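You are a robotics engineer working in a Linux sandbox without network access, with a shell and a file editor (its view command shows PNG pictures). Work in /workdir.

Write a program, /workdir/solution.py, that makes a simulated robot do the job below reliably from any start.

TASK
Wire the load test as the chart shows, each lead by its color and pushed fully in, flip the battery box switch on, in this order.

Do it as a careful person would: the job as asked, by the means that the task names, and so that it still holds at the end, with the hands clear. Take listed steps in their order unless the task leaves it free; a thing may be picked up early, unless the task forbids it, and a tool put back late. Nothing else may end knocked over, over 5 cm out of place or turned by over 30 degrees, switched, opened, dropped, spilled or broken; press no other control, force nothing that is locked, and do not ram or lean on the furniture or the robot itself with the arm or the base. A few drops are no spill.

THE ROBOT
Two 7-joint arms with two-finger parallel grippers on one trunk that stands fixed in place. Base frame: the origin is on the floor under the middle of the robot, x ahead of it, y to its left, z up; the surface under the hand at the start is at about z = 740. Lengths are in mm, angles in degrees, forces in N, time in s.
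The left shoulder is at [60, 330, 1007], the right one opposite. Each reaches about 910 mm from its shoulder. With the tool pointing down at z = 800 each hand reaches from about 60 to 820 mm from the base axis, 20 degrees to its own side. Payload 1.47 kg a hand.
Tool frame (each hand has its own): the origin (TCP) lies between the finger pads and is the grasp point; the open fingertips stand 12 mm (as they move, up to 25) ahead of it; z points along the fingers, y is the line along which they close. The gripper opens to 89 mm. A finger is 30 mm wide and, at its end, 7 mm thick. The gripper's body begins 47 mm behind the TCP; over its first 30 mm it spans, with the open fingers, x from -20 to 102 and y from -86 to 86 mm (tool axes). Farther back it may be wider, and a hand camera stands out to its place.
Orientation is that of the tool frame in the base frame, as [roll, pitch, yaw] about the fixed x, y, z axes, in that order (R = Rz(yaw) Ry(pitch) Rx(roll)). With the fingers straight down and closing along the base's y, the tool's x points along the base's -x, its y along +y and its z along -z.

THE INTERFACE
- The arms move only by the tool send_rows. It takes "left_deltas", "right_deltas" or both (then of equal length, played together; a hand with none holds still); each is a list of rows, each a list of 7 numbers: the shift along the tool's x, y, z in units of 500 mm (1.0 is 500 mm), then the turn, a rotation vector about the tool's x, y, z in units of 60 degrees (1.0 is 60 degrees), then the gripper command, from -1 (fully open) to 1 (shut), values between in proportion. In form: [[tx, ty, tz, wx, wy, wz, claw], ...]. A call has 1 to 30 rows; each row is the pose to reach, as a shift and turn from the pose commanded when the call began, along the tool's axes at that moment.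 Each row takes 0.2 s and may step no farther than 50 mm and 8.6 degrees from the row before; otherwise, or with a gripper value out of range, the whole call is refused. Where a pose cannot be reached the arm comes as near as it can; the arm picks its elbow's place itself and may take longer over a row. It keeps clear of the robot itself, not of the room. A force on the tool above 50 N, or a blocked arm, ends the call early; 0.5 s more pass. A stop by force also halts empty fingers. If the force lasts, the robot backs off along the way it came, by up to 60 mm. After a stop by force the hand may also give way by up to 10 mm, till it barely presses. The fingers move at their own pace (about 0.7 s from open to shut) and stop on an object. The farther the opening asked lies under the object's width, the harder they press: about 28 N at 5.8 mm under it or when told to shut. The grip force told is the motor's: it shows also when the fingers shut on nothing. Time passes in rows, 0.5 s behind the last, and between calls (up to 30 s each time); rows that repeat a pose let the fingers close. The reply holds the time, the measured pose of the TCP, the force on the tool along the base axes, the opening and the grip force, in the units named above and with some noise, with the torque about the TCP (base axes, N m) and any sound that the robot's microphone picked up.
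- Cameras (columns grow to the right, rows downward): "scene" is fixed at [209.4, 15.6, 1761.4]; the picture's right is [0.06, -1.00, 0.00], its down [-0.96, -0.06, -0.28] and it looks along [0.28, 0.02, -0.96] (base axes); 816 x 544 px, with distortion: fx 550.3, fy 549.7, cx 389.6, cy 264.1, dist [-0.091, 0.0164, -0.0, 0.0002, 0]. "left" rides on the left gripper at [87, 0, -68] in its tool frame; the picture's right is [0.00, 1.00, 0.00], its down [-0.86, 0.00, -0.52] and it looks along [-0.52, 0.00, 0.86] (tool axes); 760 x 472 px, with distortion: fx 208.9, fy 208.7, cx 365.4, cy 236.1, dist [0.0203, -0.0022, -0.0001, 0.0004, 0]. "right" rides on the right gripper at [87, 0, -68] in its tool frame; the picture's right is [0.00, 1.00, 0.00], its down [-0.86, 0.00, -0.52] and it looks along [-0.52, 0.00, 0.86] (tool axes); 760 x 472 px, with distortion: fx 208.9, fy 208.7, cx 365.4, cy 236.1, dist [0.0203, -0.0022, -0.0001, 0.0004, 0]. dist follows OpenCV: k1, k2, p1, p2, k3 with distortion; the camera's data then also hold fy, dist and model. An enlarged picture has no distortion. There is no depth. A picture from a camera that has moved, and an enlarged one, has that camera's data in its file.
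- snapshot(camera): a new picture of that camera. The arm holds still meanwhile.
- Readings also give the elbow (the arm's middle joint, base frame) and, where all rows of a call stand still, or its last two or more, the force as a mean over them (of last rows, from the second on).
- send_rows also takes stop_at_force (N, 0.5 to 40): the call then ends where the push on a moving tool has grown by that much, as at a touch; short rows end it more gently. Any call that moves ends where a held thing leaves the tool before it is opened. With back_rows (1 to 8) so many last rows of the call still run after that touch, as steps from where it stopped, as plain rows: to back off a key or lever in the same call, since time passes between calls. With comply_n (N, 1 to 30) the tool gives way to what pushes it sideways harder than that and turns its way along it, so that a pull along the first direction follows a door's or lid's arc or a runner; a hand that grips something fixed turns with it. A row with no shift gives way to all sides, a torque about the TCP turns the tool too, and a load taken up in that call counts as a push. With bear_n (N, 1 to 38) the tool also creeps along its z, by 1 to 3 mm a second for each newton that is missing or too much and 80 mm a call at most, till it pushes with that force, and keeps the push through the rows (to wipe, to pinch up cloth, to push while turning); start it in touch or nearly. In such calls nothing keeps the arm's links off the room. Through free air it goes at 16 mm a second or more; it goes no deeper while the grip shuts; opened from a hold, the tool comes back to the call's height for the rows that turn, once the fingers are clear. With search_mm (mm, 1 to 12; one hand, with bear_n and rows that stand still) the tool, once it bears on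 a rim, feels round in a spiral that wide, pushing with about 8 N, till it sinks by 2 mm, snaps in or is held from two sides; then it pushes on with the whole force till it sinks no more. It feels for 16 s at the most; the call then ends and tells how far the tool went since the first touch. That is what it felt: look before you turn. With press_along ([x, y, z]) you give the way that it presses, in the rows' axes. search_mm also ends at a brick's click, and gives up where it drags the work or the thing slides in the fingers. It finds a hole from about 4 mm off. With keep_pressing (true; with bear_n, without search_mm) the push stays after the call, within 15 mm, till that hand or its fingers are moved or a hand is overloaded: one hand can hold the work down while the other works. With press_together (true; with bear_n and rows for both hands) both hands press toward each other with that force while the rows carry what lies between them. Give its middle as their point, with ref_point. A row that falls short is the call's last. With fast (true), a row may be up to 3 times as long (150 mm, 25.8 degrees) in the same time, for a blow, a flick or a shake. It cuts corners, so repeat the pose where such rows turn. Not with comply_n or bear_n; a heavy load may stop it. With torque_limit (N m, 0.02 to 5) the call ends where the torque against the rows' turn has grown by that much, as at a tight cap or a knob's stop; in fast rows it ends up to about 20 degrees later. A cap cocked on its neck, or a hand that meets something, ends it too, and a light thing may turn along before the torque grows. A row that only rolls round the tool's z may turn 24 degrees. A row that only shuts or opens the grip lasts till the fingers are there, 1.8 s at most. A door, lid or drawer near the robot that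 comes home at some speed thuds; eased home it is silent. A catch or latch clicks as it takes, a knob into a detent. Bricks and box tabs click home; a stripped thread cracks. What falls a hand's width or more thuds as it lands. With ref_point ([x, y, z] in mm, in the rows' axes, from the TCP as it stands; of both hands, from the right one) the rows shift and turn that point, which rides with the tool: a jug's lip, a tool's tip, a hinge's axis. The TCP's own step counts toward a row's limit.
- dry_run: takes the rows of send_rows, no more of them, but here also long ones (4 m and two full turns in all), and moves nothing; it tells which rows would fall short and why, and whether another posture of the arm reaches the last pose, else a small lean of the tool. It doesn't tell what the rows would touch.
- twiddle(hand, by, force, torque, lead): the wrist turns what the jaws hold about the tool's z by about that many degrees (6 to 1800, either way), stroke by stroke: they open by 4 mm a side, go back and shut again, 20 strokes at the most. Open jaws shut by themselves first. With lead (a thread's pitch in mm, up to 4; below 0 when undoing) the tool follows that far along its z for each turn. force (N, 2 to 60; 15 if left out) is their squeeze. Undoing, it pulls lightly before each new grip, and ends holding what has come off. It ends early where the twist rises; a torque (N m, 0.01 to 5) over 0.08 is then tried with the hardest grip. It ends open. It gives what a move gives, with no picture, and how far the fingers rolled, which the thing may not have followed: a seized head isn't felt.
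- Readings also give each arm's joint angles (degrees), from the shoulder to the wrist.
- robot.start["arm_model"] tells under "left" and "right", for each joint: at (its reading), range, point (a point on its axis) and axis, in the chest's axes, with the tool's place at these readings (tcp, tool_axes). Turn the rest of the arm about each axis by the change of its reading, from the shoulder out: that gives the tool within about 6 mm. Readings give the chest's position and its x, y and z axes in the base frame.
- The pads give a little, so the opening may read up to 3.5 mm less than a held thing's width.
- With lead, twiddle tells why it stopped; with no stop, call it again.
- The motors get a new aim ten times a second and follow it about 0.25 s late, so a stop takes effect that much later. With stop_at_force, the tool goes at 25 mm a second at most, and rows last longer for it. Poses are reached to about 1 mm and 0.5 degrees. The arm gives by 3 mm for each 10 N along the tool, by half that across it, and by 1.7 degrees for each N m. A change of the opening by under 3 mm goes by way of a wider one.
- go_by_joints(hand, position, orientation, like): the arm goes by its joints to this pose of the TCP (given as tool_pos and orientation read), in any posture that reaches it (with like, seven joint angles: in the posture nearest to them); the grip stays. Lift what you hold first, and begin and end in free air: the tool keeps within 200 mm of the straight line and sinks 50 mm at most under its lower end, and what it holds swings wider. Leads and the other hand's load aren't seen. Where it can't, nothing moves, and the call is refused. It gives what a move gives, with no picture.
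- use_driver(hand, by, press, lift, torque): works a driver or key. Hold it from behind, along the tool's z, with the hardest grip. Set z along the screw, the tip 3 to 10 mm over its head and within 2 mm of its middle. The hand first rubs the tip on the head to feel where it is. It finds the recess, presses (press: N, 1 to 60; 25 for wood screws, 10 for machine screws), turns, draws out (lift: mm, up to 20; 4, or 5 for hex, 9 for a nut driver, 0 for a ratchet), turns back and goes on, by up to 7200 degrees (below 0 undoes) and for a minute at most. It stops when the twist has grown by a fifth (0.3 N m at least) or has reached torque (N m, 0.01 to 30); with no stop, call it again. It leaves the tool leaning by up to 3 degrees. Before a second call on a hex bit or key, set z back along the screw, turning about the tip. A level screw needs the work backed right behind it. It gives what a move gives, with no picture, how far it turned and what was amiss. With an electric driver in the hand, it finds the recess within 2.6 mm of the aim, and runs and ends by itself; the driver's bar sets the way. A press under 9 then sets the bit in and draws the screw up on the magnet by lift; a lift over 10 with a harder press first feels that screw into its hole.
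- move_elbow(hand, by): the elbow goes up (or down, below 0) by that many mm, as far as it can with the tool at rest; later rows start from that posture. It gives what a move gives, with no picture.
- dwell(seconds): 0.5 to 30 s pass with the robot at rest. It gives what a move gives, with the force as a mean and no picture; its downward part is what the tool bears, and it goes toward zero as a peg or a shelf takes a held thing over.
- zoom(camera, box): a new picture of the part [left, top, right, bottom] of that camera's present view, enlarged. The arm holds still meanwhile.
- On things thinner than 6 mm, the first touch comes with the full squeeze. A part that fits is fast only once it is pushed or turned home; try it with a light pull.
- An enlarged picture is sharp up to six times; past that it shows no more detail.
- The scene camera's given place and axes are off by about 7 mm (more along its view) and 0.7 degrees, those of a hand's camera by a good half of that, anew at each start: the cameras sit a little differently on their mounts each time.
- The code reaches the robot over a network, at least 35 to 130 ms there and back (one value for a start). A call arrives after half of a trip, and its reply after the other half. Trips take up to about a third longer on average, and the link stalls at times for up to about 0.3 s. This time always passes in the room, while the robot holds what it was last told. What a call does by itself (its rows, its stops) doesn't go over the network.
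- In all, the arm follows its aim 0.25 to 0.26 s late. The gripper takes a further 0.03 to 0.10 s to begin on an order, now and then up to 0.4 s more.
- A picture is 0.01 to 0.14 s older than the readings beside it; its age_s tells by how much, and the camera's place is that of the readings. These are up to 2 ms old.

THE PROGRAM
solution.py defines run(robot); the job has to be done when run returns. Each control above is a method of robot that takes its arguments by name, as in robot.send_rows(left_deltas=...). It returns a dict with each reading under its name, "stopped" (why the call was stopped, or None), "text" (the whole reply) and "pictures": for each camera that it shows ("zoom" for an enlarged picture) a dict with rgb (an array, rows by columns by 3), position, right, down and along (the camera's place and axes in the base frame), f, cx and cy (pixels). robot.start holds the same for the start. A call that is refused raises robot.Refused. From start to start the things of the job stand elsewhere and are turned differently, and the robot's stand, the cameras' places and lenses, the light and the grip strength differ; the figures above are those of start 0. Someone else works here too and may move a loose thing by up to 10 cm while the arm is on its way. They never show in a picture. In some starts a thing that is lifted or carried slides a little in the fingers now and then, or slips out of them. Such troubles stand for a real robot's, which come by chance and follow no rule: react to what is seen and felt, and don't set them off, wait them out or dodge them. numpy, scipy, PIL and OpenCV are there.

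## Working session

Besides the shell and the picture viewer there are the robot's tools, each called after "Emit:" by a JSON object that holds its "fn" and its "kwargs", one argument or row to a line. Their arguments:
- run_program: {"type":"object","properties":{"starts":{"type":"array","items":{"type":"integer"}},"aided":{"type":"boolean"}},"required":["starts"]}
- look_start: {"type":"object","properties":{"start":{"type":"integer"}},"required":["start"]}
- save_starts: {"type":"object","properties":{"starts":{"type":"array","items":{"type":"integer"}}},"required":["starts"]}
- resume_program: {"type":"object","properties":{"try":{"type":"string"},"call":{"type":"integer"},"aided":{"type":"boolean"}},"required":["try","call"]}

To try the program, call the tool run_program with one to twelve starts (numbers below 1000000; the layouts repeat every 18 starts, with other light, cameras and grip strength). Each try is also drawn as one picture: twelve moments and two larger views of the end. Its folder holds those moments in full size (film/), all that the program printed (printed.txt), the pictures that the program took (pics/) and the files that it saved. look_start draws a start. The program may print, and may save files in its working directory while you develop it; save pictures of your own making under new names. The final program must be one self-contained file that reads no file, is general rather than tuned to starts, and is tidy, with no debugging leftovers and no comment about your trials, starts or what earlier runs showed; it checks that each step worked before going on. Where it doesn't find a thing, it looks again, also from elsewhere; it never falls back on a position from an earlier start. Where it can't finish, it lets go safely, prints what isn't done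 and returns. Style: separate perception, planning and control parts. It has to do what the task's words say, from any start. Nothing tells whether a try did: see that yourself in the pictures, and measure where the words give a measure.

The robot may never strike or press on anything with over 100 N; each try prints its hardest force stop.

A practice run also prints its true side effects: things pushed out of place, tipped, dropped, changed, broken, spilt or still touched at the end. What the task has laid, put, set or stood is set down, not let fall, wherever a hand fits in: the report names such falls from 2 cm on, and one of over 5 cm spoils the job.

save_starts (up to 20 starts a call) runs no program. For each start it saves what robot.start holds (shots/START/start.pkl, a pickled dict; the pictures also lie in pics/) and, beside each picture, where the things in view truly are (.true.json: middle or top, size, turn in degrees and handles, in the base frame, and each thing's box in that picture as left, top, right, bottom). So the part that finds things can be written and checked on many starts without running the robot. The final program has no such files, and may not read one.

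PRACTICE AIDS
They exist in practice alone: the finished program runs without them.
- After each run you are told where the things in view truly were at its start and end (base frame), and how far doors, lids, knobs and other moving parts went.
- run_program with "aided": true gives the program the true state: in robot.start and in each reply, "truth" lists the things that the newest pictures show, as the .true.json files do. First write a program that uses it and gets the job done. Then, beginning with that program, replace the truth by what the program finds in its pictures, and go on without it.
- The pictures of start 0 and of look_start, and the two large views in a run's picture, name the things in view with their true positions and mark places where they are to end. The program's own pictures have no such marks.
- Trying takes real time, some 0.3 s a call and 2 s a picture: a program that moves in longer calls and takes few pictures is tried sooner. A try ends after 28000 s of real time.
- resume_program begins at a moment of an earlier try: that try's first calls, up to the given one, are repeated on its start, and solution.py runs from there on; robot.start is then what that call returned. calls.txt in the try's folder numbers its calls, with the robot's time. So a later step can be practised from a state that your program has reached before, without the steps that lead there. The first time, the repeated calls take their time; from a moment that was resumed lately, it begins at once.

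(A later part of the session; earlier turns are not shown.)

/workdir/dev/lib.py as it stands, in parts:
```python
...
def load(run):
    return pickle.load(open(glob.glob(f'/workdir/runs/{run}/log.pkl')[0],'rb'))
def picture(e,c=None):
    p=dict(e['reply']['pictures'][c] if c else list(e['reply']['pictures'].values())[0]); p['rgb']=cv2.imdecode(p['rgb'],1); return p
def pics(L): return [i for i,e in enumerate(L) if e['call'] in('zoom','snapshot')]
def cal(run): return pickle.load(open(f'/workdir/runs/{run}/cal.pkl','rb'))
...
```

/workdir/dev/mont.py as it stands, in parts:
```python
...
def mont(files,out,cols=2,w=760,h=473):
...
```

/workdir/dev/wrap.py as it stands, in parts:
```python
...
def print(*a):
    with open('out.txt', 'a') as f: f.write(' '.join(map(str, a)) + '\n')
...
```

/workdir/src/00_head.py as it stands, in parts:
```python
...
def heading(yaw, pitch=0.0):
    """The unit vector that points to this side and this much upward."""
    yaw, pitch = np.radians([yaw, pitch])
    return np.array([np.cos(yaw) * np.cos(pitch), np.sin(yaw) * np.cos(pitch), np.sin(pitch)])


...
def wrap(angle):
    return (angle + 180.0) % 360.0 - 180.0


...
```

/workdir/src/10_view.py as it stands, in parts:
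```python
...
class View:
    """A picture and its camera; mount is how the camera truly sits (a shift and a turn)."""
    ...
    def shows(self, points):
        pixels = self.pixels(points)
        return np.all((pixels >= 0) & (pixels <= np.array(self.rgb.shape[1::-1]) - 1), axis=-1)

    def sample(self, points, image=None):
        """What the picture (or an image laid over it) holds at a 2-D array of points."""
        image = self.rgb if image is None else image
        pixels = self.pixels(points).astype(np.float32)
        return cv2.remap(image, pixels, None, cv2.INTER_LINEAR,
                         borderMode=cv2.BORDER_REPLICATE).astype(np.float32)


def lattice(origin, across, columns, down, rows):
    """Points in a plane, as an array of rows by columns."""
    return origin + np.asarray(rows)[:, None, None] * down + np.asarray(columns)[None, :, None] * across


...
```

View /workdir/start0/pics/000_scene.png

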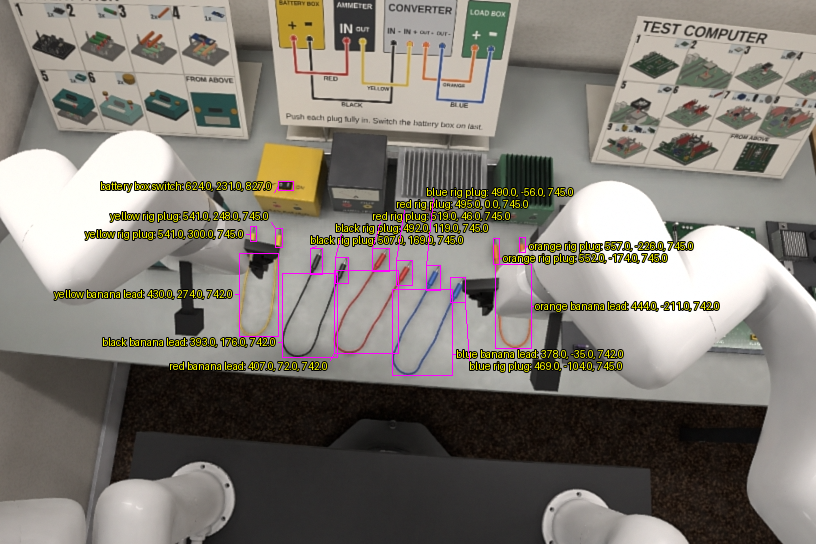

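```bash
cd /workdir && ls runs/007_start18 runs/007_start18/film && ls runs/007_start18/pics | wc -l && cat runs/007_start18/out.txt | cut -c1-260 | head -70; cat dev/mont.py; ls shots; ls shots/0 shots/0/pics
```

```text
runs/007_start18:
cal.pkl
calls.txt
film
film.png
log.pkl
out.txt
pics
printed.txt
solution.py

runs/007_start18/film:
00_0s.png
01_27s.png
02_53s.png
03_81s.png
04_107s.png
05_136s.png
06_170s.png
07_214s.png
08_265s.png
09_347s.png
10_428s.png
11_490s.png
304
[ 3.75  1.17 -1.15  0.35  0.28 -0.32] {'ammeter': Box(name='ammeter', middle=array([611.09,  97.  , 782.  ]), yaw=np.float64(0.16592438214004523)), 'battery': Box(name='battery', middle=array([598.84, 230.45, 782.  ]), yaw=np.float64(-3.273440392965781)), 'con
[ 3.44  5.45  1.55  0.62 -0.15 -0.3 ] {'converter': Box(name='converter', middle=array([612.05, -57.55, 782.  ]), yaw=np.float64(0.17245561686531452)), 'load': Box(name='load', middle=array([ 612.03, -217.49,  782.  ]), yaw=np.float64(0.19541399004849136))} 0.
== 43 yellow [541.  248.  745.5] 0.0 90 converter IN+ ['left']
  z 767.3 gap 10.8 27.6 [-36.93   0.    27.51] 90
   10.8 [ 0.3 -0.6 -0.7] [('yellow', [522.0, 259.0, 746.0], 63.0, 89), ('yellow', [576.0, -39.0, 780.0], 1.0, 90)]
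   a [3.97 0.61 0.89] F [-1.6  1.4 -2.5] 10.8 []
   b [15.83  0.32  1.32] F [-4.6  -0.69 -4.3 ] 10.8 ['heard: snap']
   [('yellow', [517.0, 253.0, 746.0], 64.0, 88), ('yellow', [600.0, -38.0, 782.0], 0.0, 89)]
== 78 yellow [517.  253.  746.5] 64.0 88 ammeter OUT ['left', 'right']
  z 767.1 gap 11.1 27.9 [-36.58   0.    27.26] 88
   11.1 [-0.1 -0.2  0.3] [('yellow', [575.0, 77.0, 781.0], 1.0, 88), ('yellow', [600.0, -38.0, 782.0], 0.0, 90)]
   a [4.8  1.03 1.27] F [-2.9   0.41  0.2 ] 11.1 []
   b [16.89 -0.96  0.76] F [-6.1  -0.58  0.7 ] 11.1 ['heard: snap']
   [('yellow', [601.0, 76.0, 782.0], 1.0, 89), ('yellow', [600.0, -38.0, 782.0], 0.0, 90)]
== 113 black [508.  167.  746.5] -15.0 90 battery - ['left']
  z 767.1 gap 11.0 28.0 [-32.82   0.    27.8 ] 90
   11.0 [0.1 0.7 0.7] [('black', [564.0, 214.0, 784.0], -3.0, 90), ('black', [495.0, 115.0, 746.0], -28.0, 90)]
   a [-0.1  -1.48 -1.68] F [-9.89  3.04  3.2 ] 11.0 []
   s [11.07  0.91 -0.51] F [-1.51  0.11  0.5 ] 11.0 ['the left tool went since the first touch: [11.7, 2.3, 1.2]', 'stopped in row 2 (left hand): it sank and bears again, or is']
   b [15.26  0.83 -1.12] F [-1.84 -2.81 -5.  ] 11.0 ['heard: snap']
   [('black', [587.0, 212.0, 782.0], -4.0, 90), ('black', [497.0, 111.0, 746.0], -38.0, 90)]
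== 149 black [497.  111.  746.5] -38.0 90 converter IN- ['right', 'left']
  z 766.9 gap 10.8 28.3 [-36.06   0.    26.91] 90
   10.8 [ 0.2 -0.2 -1. ] [('black', [587.0, 212.0, 782.0], -4.0, 90), ('black', [576.0, 3.0, 783.0], 0.0, 90)]
   a [ 0.98  0.45 -0.44] F [-9.61 -4.67  4.1 ] 10.8 []
   s [10.91 -0.37  0.8 ] F [-0.4 -0.2 -0.3] 10.8 ['the right tool went since the first touch: [10.0, -2.6, 1.2]', 'stopped in row 2 (right hand): it sank and bears again, or i']
   b [16.44  0.26  0.43] F [-3.09  3.21 -3.3 ] 10.8 ['heard: snap']
   [('black', [587.0, 212.0, 782.0], -3.0, 90), ('black', [601.0, 2.0, 782.0], 0.0, 90)]
== 185 red [519.   46.  745.5] -26.0 90 battery + ['left']
  z 774.1 gap 0.1 23.3 [-32.59   0.    33.66] 96
   0.1 [-0.6  0.7 -0.1] [('red', [520.0, 40.0, 746.0], -29.0, 90), ('red', [495.0, -1.0, 746.0], -26.0, 90)]
   a [5.69 0.77 0.5 ] F [-0.52  0.37 -1.1 ] 0.1 []
   b [18.53  0.38  0.27] F [-2.18 -0.43 -1.3 ] 0.1 []
   [('red', [520.0, 40.0, 746.0], -29.0, 90), ('red', [495.0, -1.0, 746.0], -26.0, 90)]
== 220 red [495.   -1.  746.5] -26.0 90 ammeter IN ['left', 'right']
  z 767.1 gap 10.7 28.1 [-36.02   0.    27.38] 90
   10.7 [0.  0.4 0.2] [('red', [538.0, 42.0, 746.0], -45.0, 90), ('red', [575.0, 115.0, 782.0], 1.0, 90)]
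   a [ 0.68  1.63 -3.08] F [-8.6   1.22  2.3 ] 10.7 []
   s [13.58  0.45 -0.34] F [ 0.3 -0.7  0.2] 10.7 ['the left tool went since the first touch: [12.9, 1.3, 2.9]', 'stopped in row 2 (left hand): it sank and bears again, or is']
   b [17.01  0.26 -0.91] F [-1.8  -0.99 -2.5 ] 10.7 ['heard: snap']
   [('red', [552.0, 43.0, 746.0], -52.0, 90), ('red', [601.0, 118.0, 782.0], -1.0, 91)]
== 256 orange [ 552.  -174.   745.5] 6.0 90 converter OUT+ ['right', 'left']
  z 767.0 gap 10.8 28.2 [-36.33   0.    27.49] 89
   10.8 [ 0.1 -0.4 -0.5] [('orange', [575.0, -78.0, 781.0], 1.0, 89), ('orange', [559.0, -228.0, 746.0], -21.0, 90)]
   a [ 4.5  -0.34  0.73] F [-3.01 -2.29  1.5 ] 10.8 []
   b [15.31  0.17 -0.12] F [-4.5  -0.19 -1.2 ] 10.8 ['heard: snap']
   [('orange', [601.0, -78.0, 782.0], 0.0, 90), ('orange', [559.0, -228.0, 746.0], -28.0, 90)]
== 291 orange [ 559.  -228.   746.5] -28.0 90 load + ['right']
  z 767.3 gap 10.8 28.5 [-34.92   0.    27.33] 90
   10.8 [-0.8 -0.7 -0.7] [('orange', [601.0, -78.0, 782.0], 0.0, 90), ('orange', [577.0, -198.0, 782.0], 0.0, 90)]
   a [ 3.45 -0.44  0.36] F [-2.9   0.71  1.2 ] 10.8 []
   b [14.71 -0.16 -0.54] F [-3.49  2.31 -2.  ] 10.8 ['heard: snap']
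   [('orange', [601.0, -78.0, 782.0], 0.0, 90), ('orange', [600.0, -198.0, 782.0], 0.0, 90)]
== 326 blue [ 469.  -104.   746.5] -24.0 90 load - ['right']
  z 775.5 gap 1.4 28.2 [-35.33   0.    36.05] 90
   1.4 [-0.4  6.7 -0.1] [('blue', [490.0, -56.0, 745.0], -24.0, 90), ('blue', [471.0, -104.0, 746.0], -29.0, 90)]
   a [4.84 0.25 0.21] F [-2.18  7.31  0.2 ] 1.4 []
   b [20.24  1.73 -0.73] F [-3.17  9.61 -0.5 ] 1.4 []
   [('blue', [490.0, -56.0, 745.0], -24.0, 90), ('blue', [471.0, -104.0, 746.0], -29.0, 90)]
== 361 blue [490.  -56.  745.5] -24.0 90 converter OUT- ['right', 'left']
  z 767.1 gap 2.7 25.1 [-35.35   0.    34.65] 91
   2.3 [-1.5  0.8 -0.1] [('blue', [491.0, -55.0, 745.0], -25.0, 90), ('blue', [471.0, -103.0, 746.0], -27.0, 90)]
   a [ 2.6   2.18 -1.07] F [-5.09  2.32  1.9 ] 2.3 []
   b [ 8.89  3.33 -0.78] F [-9.59  2.83 -1.1 ] 2.3 []
   [('blue', [491.0, -55.0, 745.0], -25.0, 90), ('blue', [471.0, -103.0, 746.0], -27.0, 90)]
real 878 cpu 7
import sys,glob
from PIL import Image, ImageDraw
def mont(files,out,cols=2,w=760,h=473):
    rows=(len(files)+cols-1)//cols
    M=Image.new('RGB',(w*cols,h*rows))
    for i,f in enumerate(files):
        im=Image.open(f).convert('RGB') if isinstance(f,str) else Image.fromarray(f)
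        s=min(w/im.width,h/im.height)
        if abs(s-1)>.01: im=im.resize((int(im.width*s),int(im.height*s)),Image.LANCZOS)
        if isinstance(f,str): ImageDraw.Draw(im).text((3,3),f.split('/')[-1],fill=(255,0,255))
        M.paste(im,((i%cols)*w,(i//cols)*h))
    M.save(out)
if __name__=='__main__':
    cols=int(sys.argv[1]); w=int(sys.argv[2])
    mont(sys.argv[3:],'/workdir/tmp/m.png',cols,w,int(w*473/760))
0
1
10
11
12
13
14
15
16
17
18
1805
1807
19
2
21
3
36
39
4
5
54009
54014
6
7
8
9
900011
shots/0:
pics
start.pkl

shots/0/pics:
000_left.json
000_left.png
000_left.true.json
000_right.json
000_right.png
000_right.true.json
000_scene.json
000_scene.png
000_scene.true.json
```

```bash
cd /workdir && cat > tmp/a.py <<'E'
exec(open('/workdir/dev/lib.py').read())
ims=[]
for s in range(18):
    st=pickle.load(open(f'/workdir/shots/{s}/start.pkl','rb'))
    import json
    T=json.load(open(f'/workdir/shots/{s}/pics/000_scene.true.json'))
    T=T if isinstance(T,list) else T.get('things',T)
    sw=[t for t in T if 'switch' in t['name']]
    c=np.array(sw[0]['centre']) if sw else np.array([620,230,0])
    v=View(st['pictures']['scene'])
    P=lattice(np.array([c[0],c[1],742.]),heading(-90),np.arange(-150,620,1.5),heading(180),np.arange(-40,380,1.5))
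    im=np.uint8(v.sample(P)).copy(); cv2.putText(im,str(s),(5,25),0,0.9,(255,0,255),2)
    ims.append(im)
mont(ims,'/workdir/tmp/m.png',3,514,280)
E
python3 tmp/a.py
```

```text
(no output)
```

View /workdir/tmp/m.png

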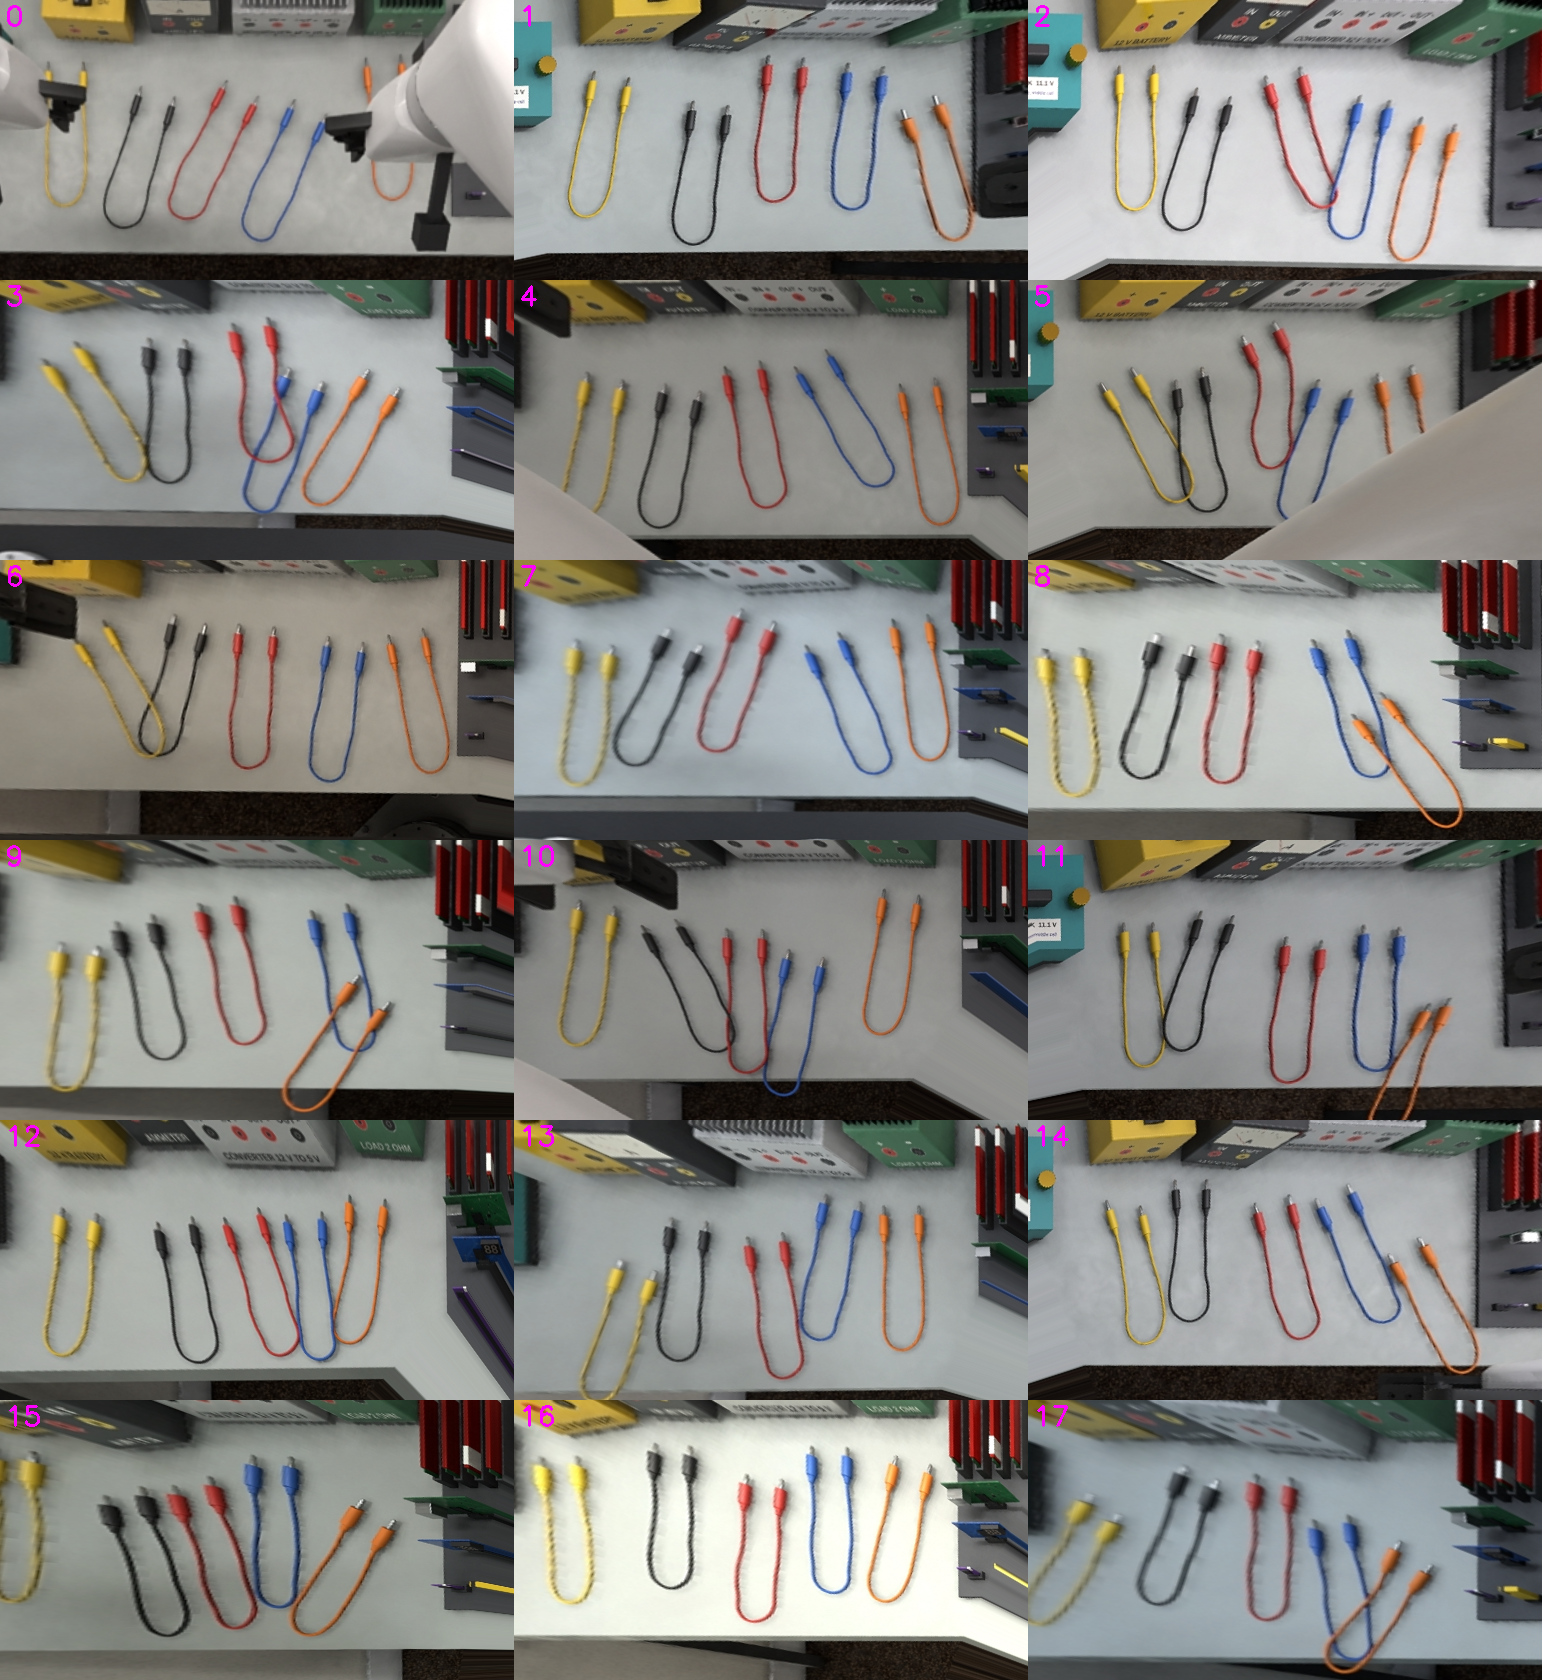

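```bash
cd /workdir && cat > tmp/a.py <<'E'
exec(open('/workdir/dev/lib.py').read())
L=load('007_start18')
S=[i for i in pics(L) if L[i]['kw'].get('box')==[148,0,582,270]]
print(len(S))
ims=[picture(L[i])['rgb'] for i in S[24:30]+S[48:54]]
mont(ims,'/workdir/tmp/m.png',3,608,378)
E
python3 tmp/a.py
```

```text
66
```

View /workdir/tmp/m.png

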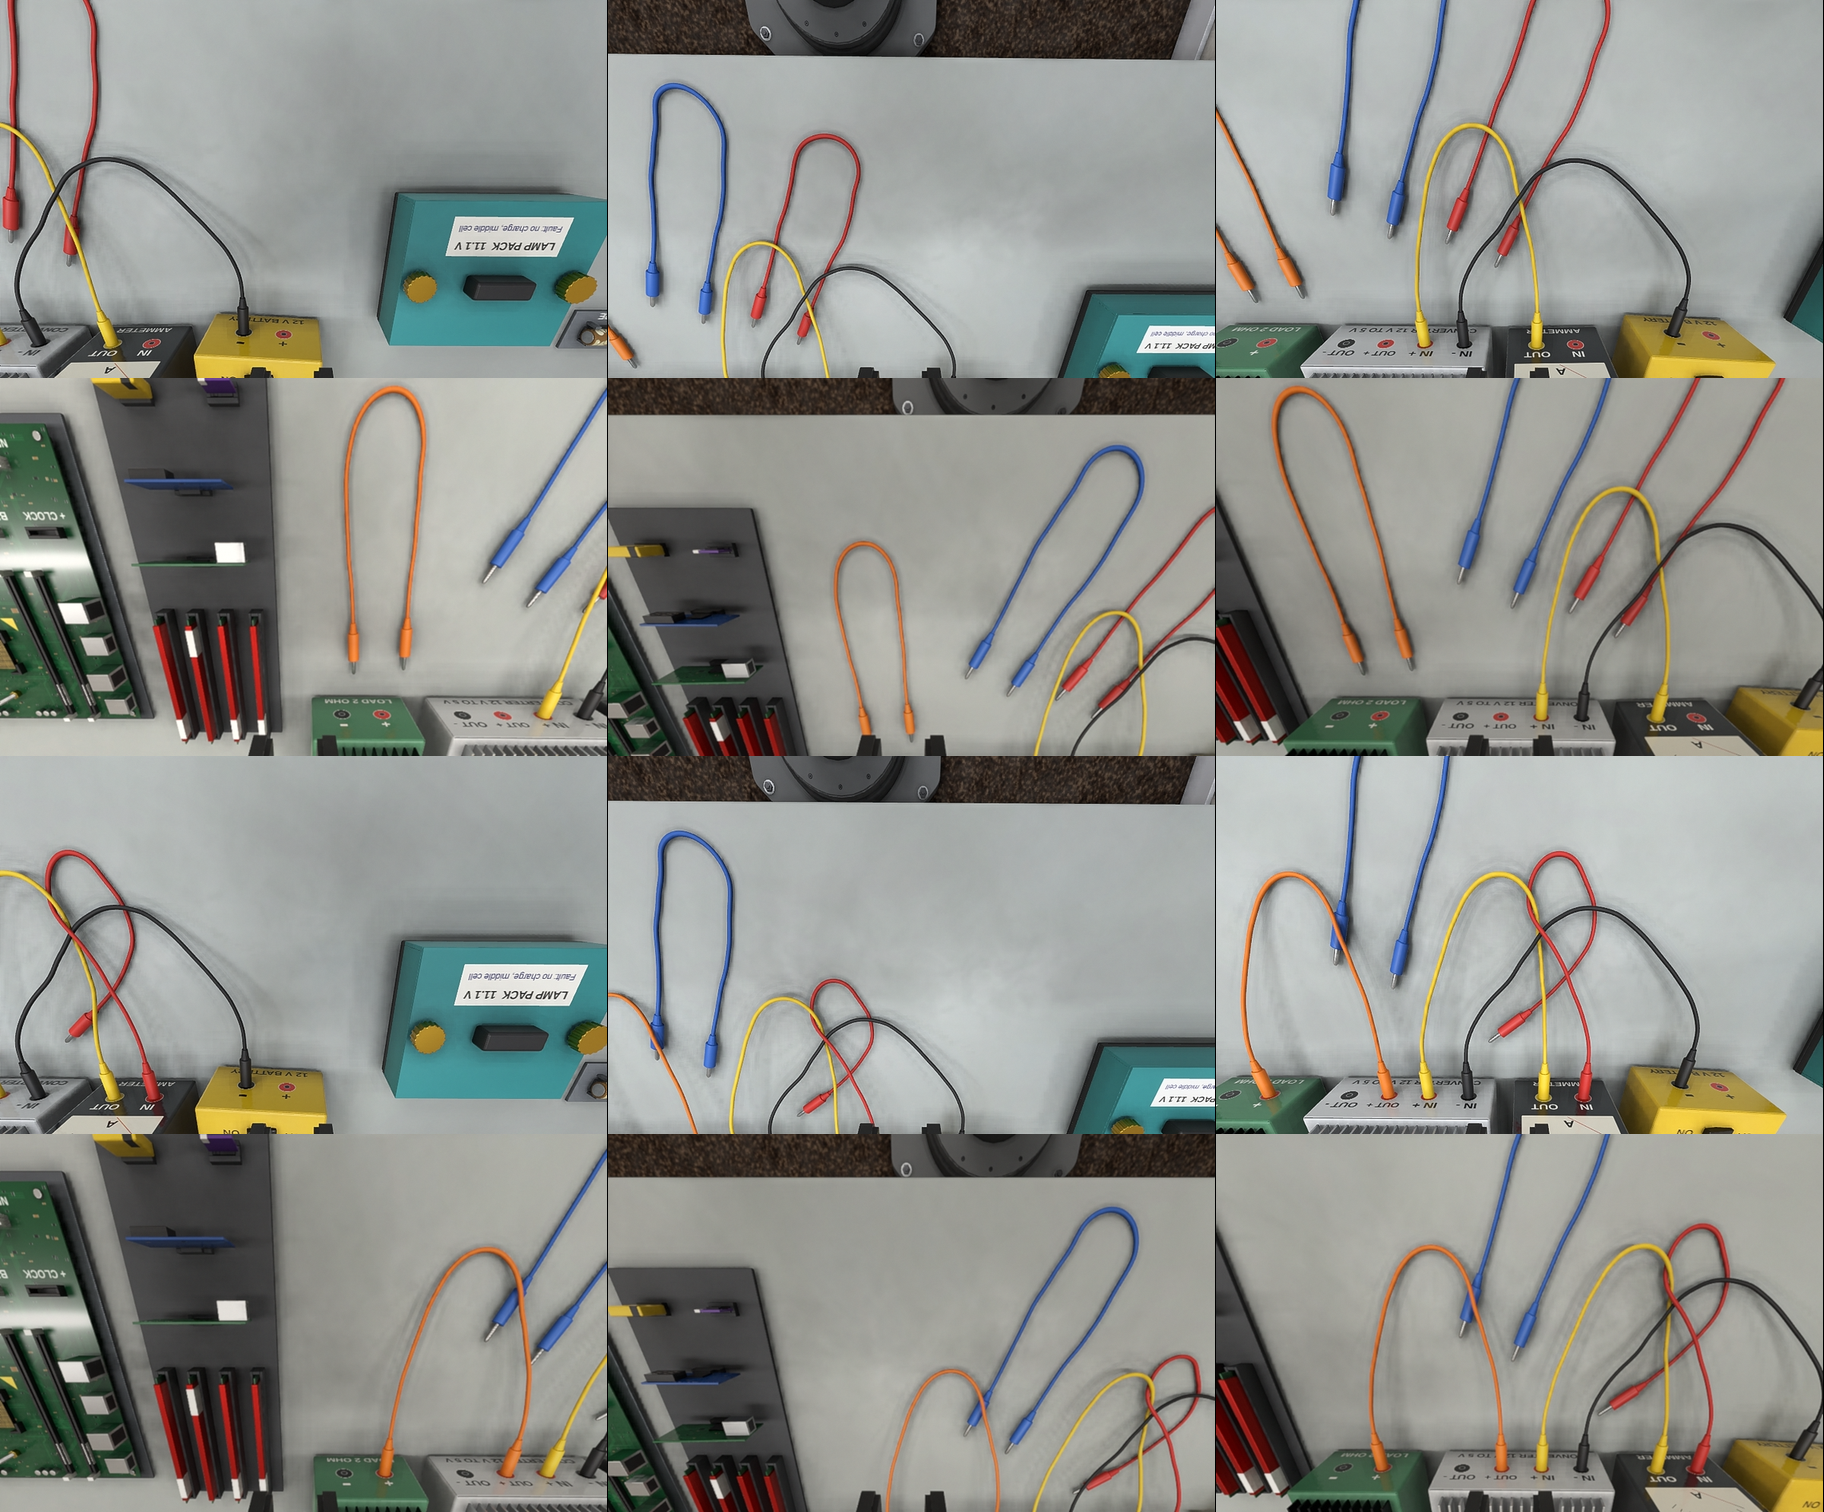

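```bash
cd /workdir && cat > tmp/a.py <<'E'
exec(open('/workdir/dev/lib.py').read())
L=load('007_start18')
P=[i for i in pics(L) if L[i]['kw'].get('box')!=[148,0,582,270]]
ims=[]
for a in (78,113,149,220,256):
    I=[i for i in P if i>a][:7]
    ims+=[picture(L[i])['rgb'] for i in [I[0],I[1],I[3],I[4],I[6]]]
mont(ims,'/workdir/tmp/m.png',5,390,243)
E
python3 tmp/a.py
```

```text
(no output)
```

View /workdir/tmp/m.png

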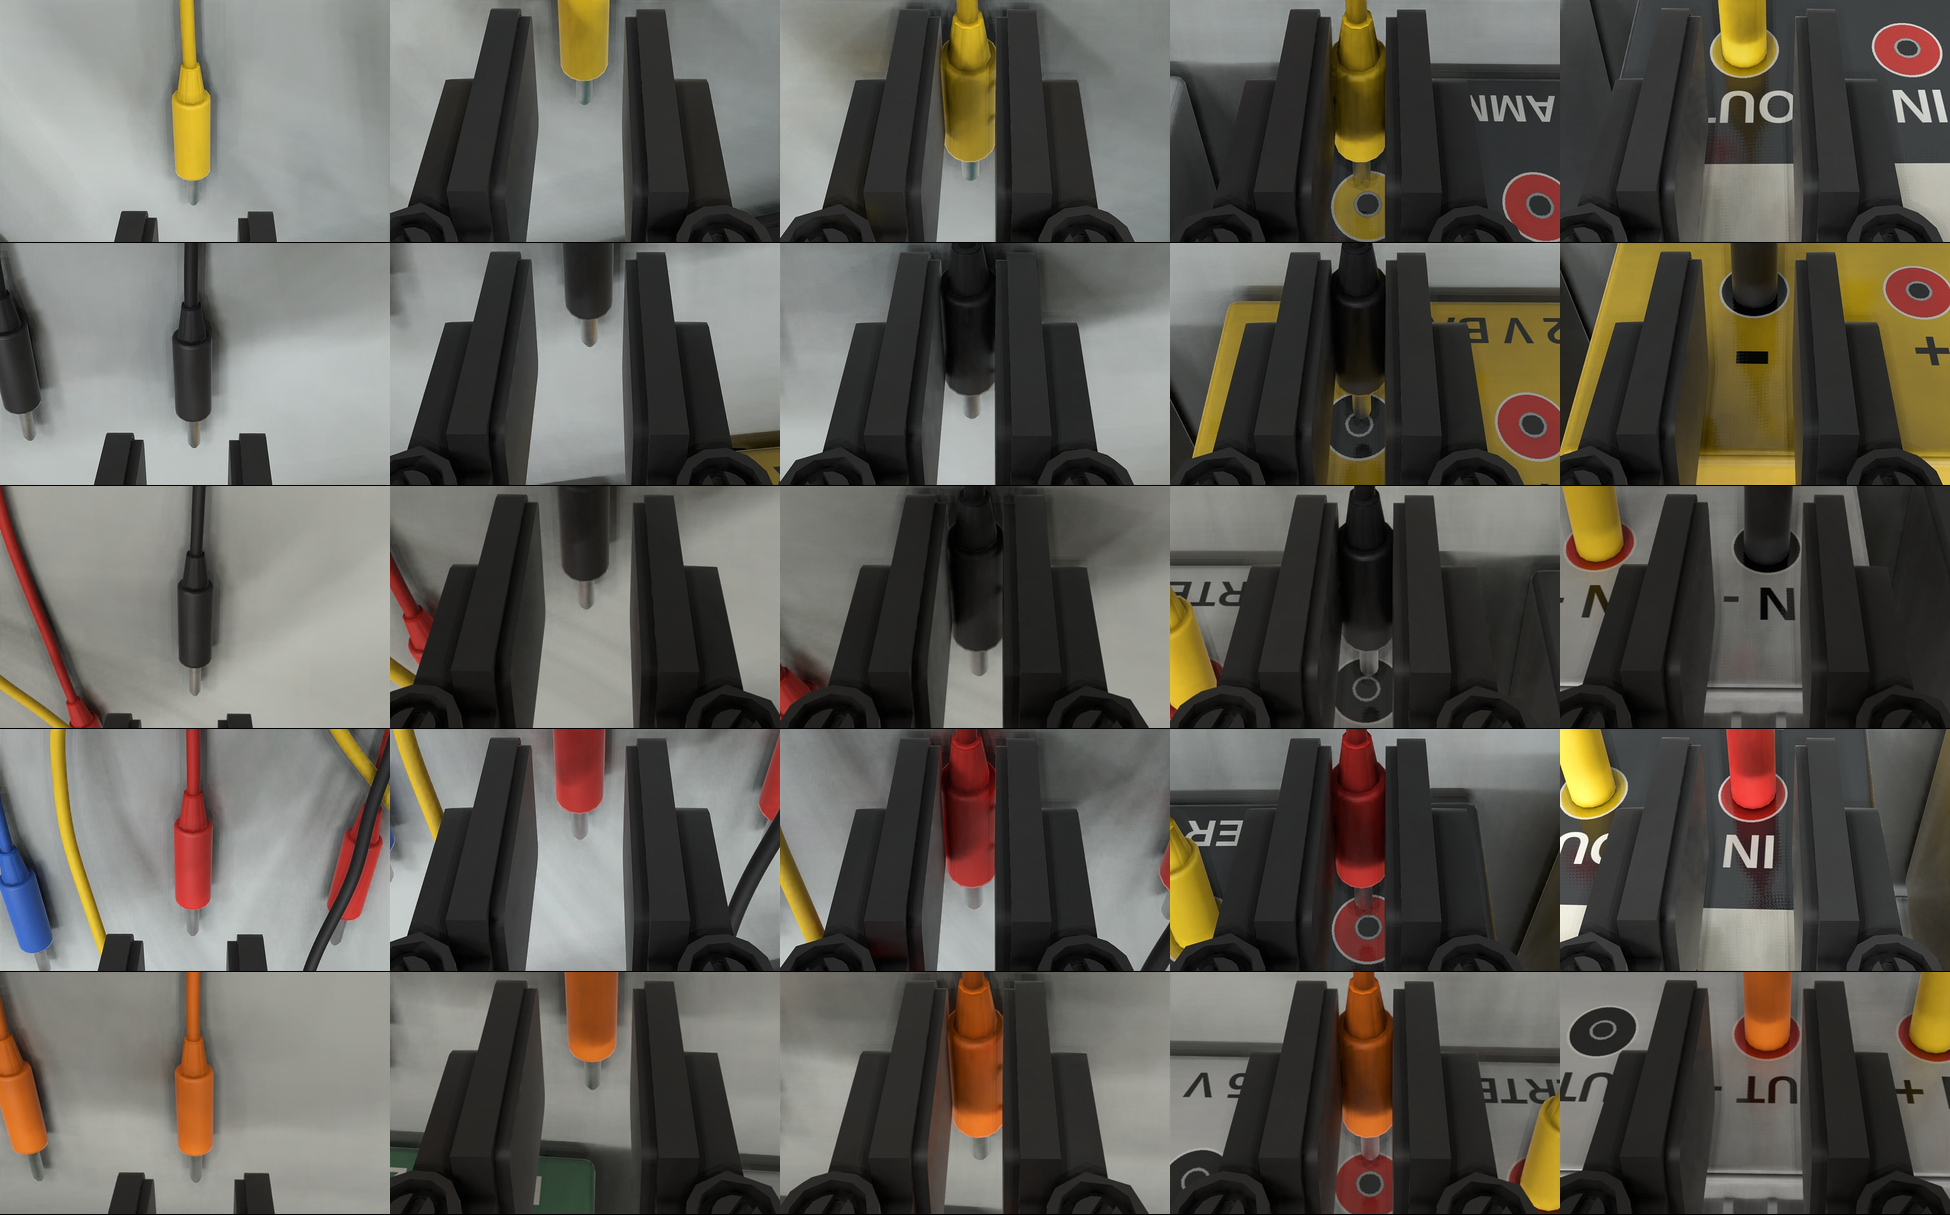

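```bash
cd /workdir && cat > tmp/a.py <<'E'
import json,glob
names={}
for f in glob.glob('/workdir/shots/*/pics/*.true.json'):
    T=json.load(open(f)); T=T if isinstance(T,list) else T.get('things')
    for t in T: names.setdefault(t['name'],t)
for n,t in names.items(): print(t)
for s in (3,5,8,9,11,14,17):
    seen=set()
    for f in glob.glob(f'/workdir/shots/{s}/pics/*.true.json'):
        T=json.load(open(f)); T=T if isinstance(T,list) else T.get('things')
        for t in T:
            if 'plug' in t['name'] and (t['centre'][2]>746 or abs(t['tilt']-90)>1): seen.add((t['name'],tuple(t['centre']),t['tilt']))
    print(s,seen)
E
python3 tmp/a.py; python3 dev/mont.py 3 640 shots/{17,15,8,13,6,4}/pics/000_scene.png
```

```text
{'name': 'black banana lead', 'centre': [300.0, 117.0, 742.0], 'corners': [[238.0, 139.0, 742.0], [236.0, 97.0, 742.0], [385.0, 90.0, 745.0], [386.0, 142.0, 745.0]], 'top_z': 745.0, 'box': [288, 308, 388, 342]}
{'name': 'black rig plug', 'centre': [411.0, 141.0, 745.0], 'size': [11.0, 11.0, 54.0], 'yaw': 89.0, 'tilt': 90, 'foot_top_z': [740.0, 751.0], 'box': [379, 303, 409, 312]}
{'name': 'red banana lead', 'centre': [332.0, -26.0, 746.0], 'corners': [[266.0, -11.0, 745.0], [279.0, -62.0, 742.0], [420.0, -39.0, 745.0], [411.0, 11.0, 745.0]], 'top_z': 754.0, 'box': [327, 347, 438, 396]}
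{'name': 'red rig plug', 'centre': [436.0, 15.0, 745.0], 'size': [11.0, 11.0, 54.0], 'yaw': 100.0, 'tilt': 90, 'foot_top_z': [739.0, 752.0], 'box': [418, 339, 450, 350]}
{'name': 'yellow banana lead', 'centre': [299.0, 200.0, 742.0], 'corners': [[231.0, 183.0, 742.0], [248.0, 152.0, 742.0], [386.0, 221.0, 745.0], [360.0, 266.0, 745.0]], 'top_z': 745.0, 'box': [283, 279, 367, 322]}
{'name': 'yellow rig plug', 'centre': [381.0, 279.0, 745.0], 'size': [11.0, 11.0, 54.0], 'yaw': 121.0, 'tilt': 90, 'foot_top_z': [740.0, 751.0], 'box': [346, 269, 366, 281]}
{'name': 'orange banana lead', 'centre': [266.0, -132.0, 742.0], 'corners': [[199.0, -112.0, 742.0], [327.0, -198.0, 745.0], [353.0, -153.0, 745.0], [217.0, -81.0, 742.0]], 'top_z': 745.0, 'box': [292, 409, 421, 454]}
{'name': 'orange rig plug', 'centre': [375.0, -165.0, 745.0], 'size': [11.0, 11.0, 54.0], 'yaw': 60.0, 'tilt': 90, 'foot_top_z': [740.0, 751.0], 'box': [420, 421, 463, 433]}
{'name': 'blue banana lead', 'centre': [260.0, -38.0, 742.0], 'corners': [[189.0, -32.0, 742.0], [331.0, -93.0, 745.0], [350.0, -45.0, 745.0], [205.0, 4.0, 742.0]], 'top_z': 745.0, 'box': [274, 373, 391, 402]}
{'name': 'blue rig plug', 'centre': [373.0, -54.0, 745.0], 'size': [11.0, 11.0, 54.0], 'yaw': 69.0, 'tilt': 90, 'foot_top_z': [740.0, 751.0], 'box': [391, 373, 430, 381]}
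{'name': 'battery box switch', 'centre': [508.0, 234.0, 827.0], 'handles': [[510.0, 226.0, 833.0]], 'moves': 'turns', 'axis': [0.98, 0.2, 0.0], 'pivot': [508.0, 233.0, 825.0], 'now': -12.0, 'shut_open': [-12.0, 12.0], 'box': [422, 232, 437, 239]}
3 set()
5 {('black rig plug', (428.0, 234.0, 746.0), 88)}
8 {('orange rig plug', (502.0, -211.0, 746.0), 88)}
9 {('orange rig plug', (529.0, -160.0, 746.0), 88), ('orange rig plug', (491.0, -205.0, 746.0), 88)}
11 set()
14 set()
17 set()
```

View /workdir/tmp/m.png

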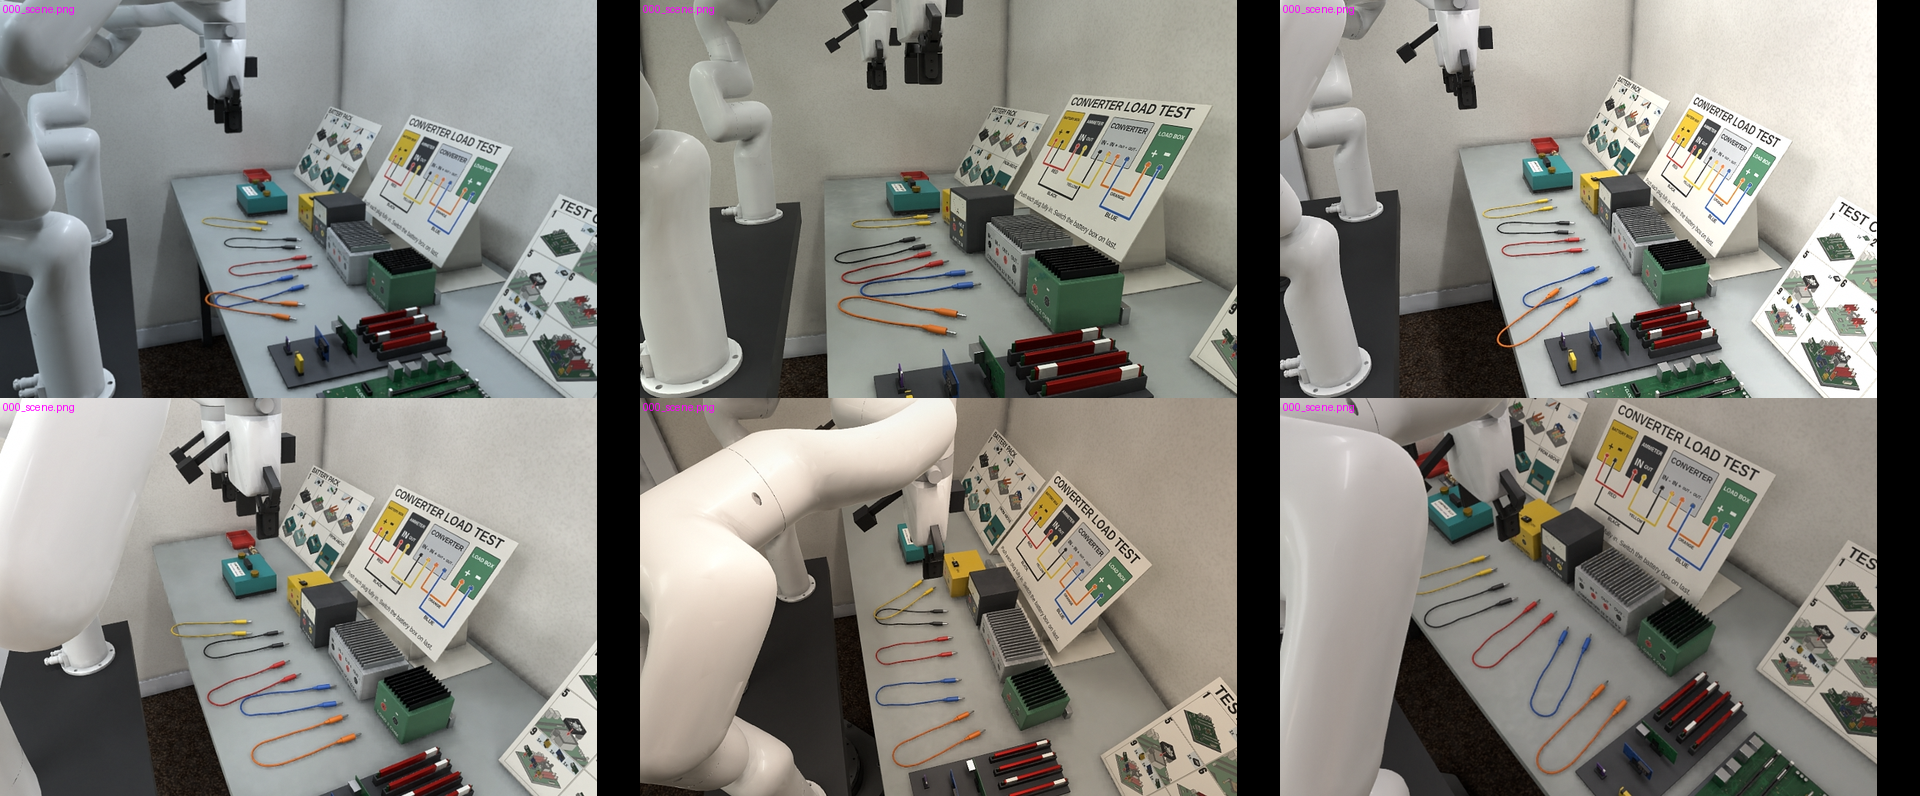

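```bash
cd /workdir && cat > tmp/a.py <<'E'
exec(open('/workdir/dev/lib.py').read())
def white(rgb):
    px=np.float32(rgb[::4,::4]).reshape(-1,3); hi,lo=px.max(1),px.min(1)
    g=px[(lo>0.7*hi)]; g=g[g.mean(1)>0.6*np.percentile(g.mean(1),85)]
    return np.median(g,0)
for run in ('007_start18','007_start13','007_start16','005_start3','005_start8'):
    L=load(run); P=pics(L)
    for cam in ('left','right'):
        I=[i for i in P if L[i]['kw'].get('camera')==cam]
        W=np.array([white(picture(L[i])['rgb']) for i in I if L[i]['kw'].get('box')==[148,0,582,270]][:12] or [white(picture(L[i])['rgb']) for i in I])
        print(run,cam,W.mean(0),W.std(0))
    if run[:3]!='007': continue
    mounts,_=cal(run)
    acc={}
    for i in [i for i in P if L[i]['kw'].get('box')==[148,0,582,270]][:6]:
        cam=L[i]['kw']['camera']; v=View(picture(L[i]),mounts[cam]); w=white(v.rgb)
        for t in L[i]['reply']['truth']:
            if 'plug' in t['name']:
                c=np.array(t['centre'])+[0,0,.5]
                if v.shows(c):
                    s=v.sample(lattice(c,heading(t['yaw']),[-3,0,3],heading(t['yaw']-90),[-10,0,5]))/w
                    acc.setdefault(t['name'][:3],[]).append(cv2.cvtColor(np.float32(s),cv2.COLOR_RGB2HSV).reshape(-1,3))
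    for k,a in acc.items():
        a=np.concatenate(a); a[:,0]=wrap(a[:,0]); print('   ',k,np.percentile(a,5,axis=0),np.percentile(a,95,axis=0))
E
python3 tmp/a.py
```

```text
007_start18 left [172.58 177.25 175.83] [8.52 8.73 8.72]
007_start18 right [161.5  161.5  154.33] [5.32 5.32 5.27]
    bla [-87.68   0.02   0.2 ] [33.02  0.06  0.56]
    red [0.47 0.56 0.79] [2.3  0.75 1.33]
    yel [44.91  0.66  0.87] [48.46  0.78  1.42]
    ora [21.93  0.67  0.74] [25.24  0.82  1.39]
    blu [-139.42    0.53    0.68] [-137.24    0.69    1.24]
007_start13 left [151.83 152.5  150.08] [7.81 7.87 7.58]
007_start13 right [173.58 181.92 181.83] [8.03 8.22 8.26]
    bla [-94.39   0.02   0.2 ] [29.24  0.07  0.51]
    red [-0.15  0.59  0.89] [2.26 0.75 1.32]
    yel [45.7   0.59  1.02] [48.74  0.8   1.46]
    ora [22.16  0.66  0.91] [25.51  0.82  1.38]
    blu [-139.72    0.57    0.74] [-137.71    0.7     1.2 ]
007_start16 left [217.08 216.67 202.67] [10.27 10.3   9.63]
007_start16 right [200.67 189.33 170.33] [10.77 10.23  9.18]
    bla [-79.42   0.02   0.22] [29.17  0.08  0.52]
    red [0.28 0.49 0.89] [2.48 0.74 1.24]
    yel [46.09  0.5   1.01] [56.1   0.81  1.25]
    blu [-139.77    0.54    0.77] [-137.22    0.69    1.23]
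    ora [22.85  0.49  0.84] [31.02  0.82  1.26]
005_start3 left [158.  159.5 156.5] [2.  0.5 1.5]
005_start3 right nan nan
005_start8 left [145.87 149.   143.67] [15.85 15.37 14.62]
005_start8 right [143.2 151.6 155.9] [15.41 15.59 15.75]/workdir/tmp/a.py:11: RuntimeWarning: Mean of empty slice.
  print(run,cam,W.mean(0),W.std(0))
numpy/_core/_methods.py:144: RuntimeWarning: invalid value encountered in scalar divide
  ret = ret.dtype.type(ret / rcount)
numpy/_core/_methods.py:222: RuntimeWarning: Degrees of freedom <= 0 for slice
  ret = _var(a, axis=axis, dtype=dtype, out=out, ddof=ddof,
numpy/_core/_methods.py:180: RuntimeWarning: invalid value encountered in divide
  arrmean = um.true_divide(arrmean, div, out=arrmean,
numpy/_core/_methods.py:214: RuntimeWarning: invalid value encountered in scalar divide
  ret = ret.dtype.type(ret / rcount)
```

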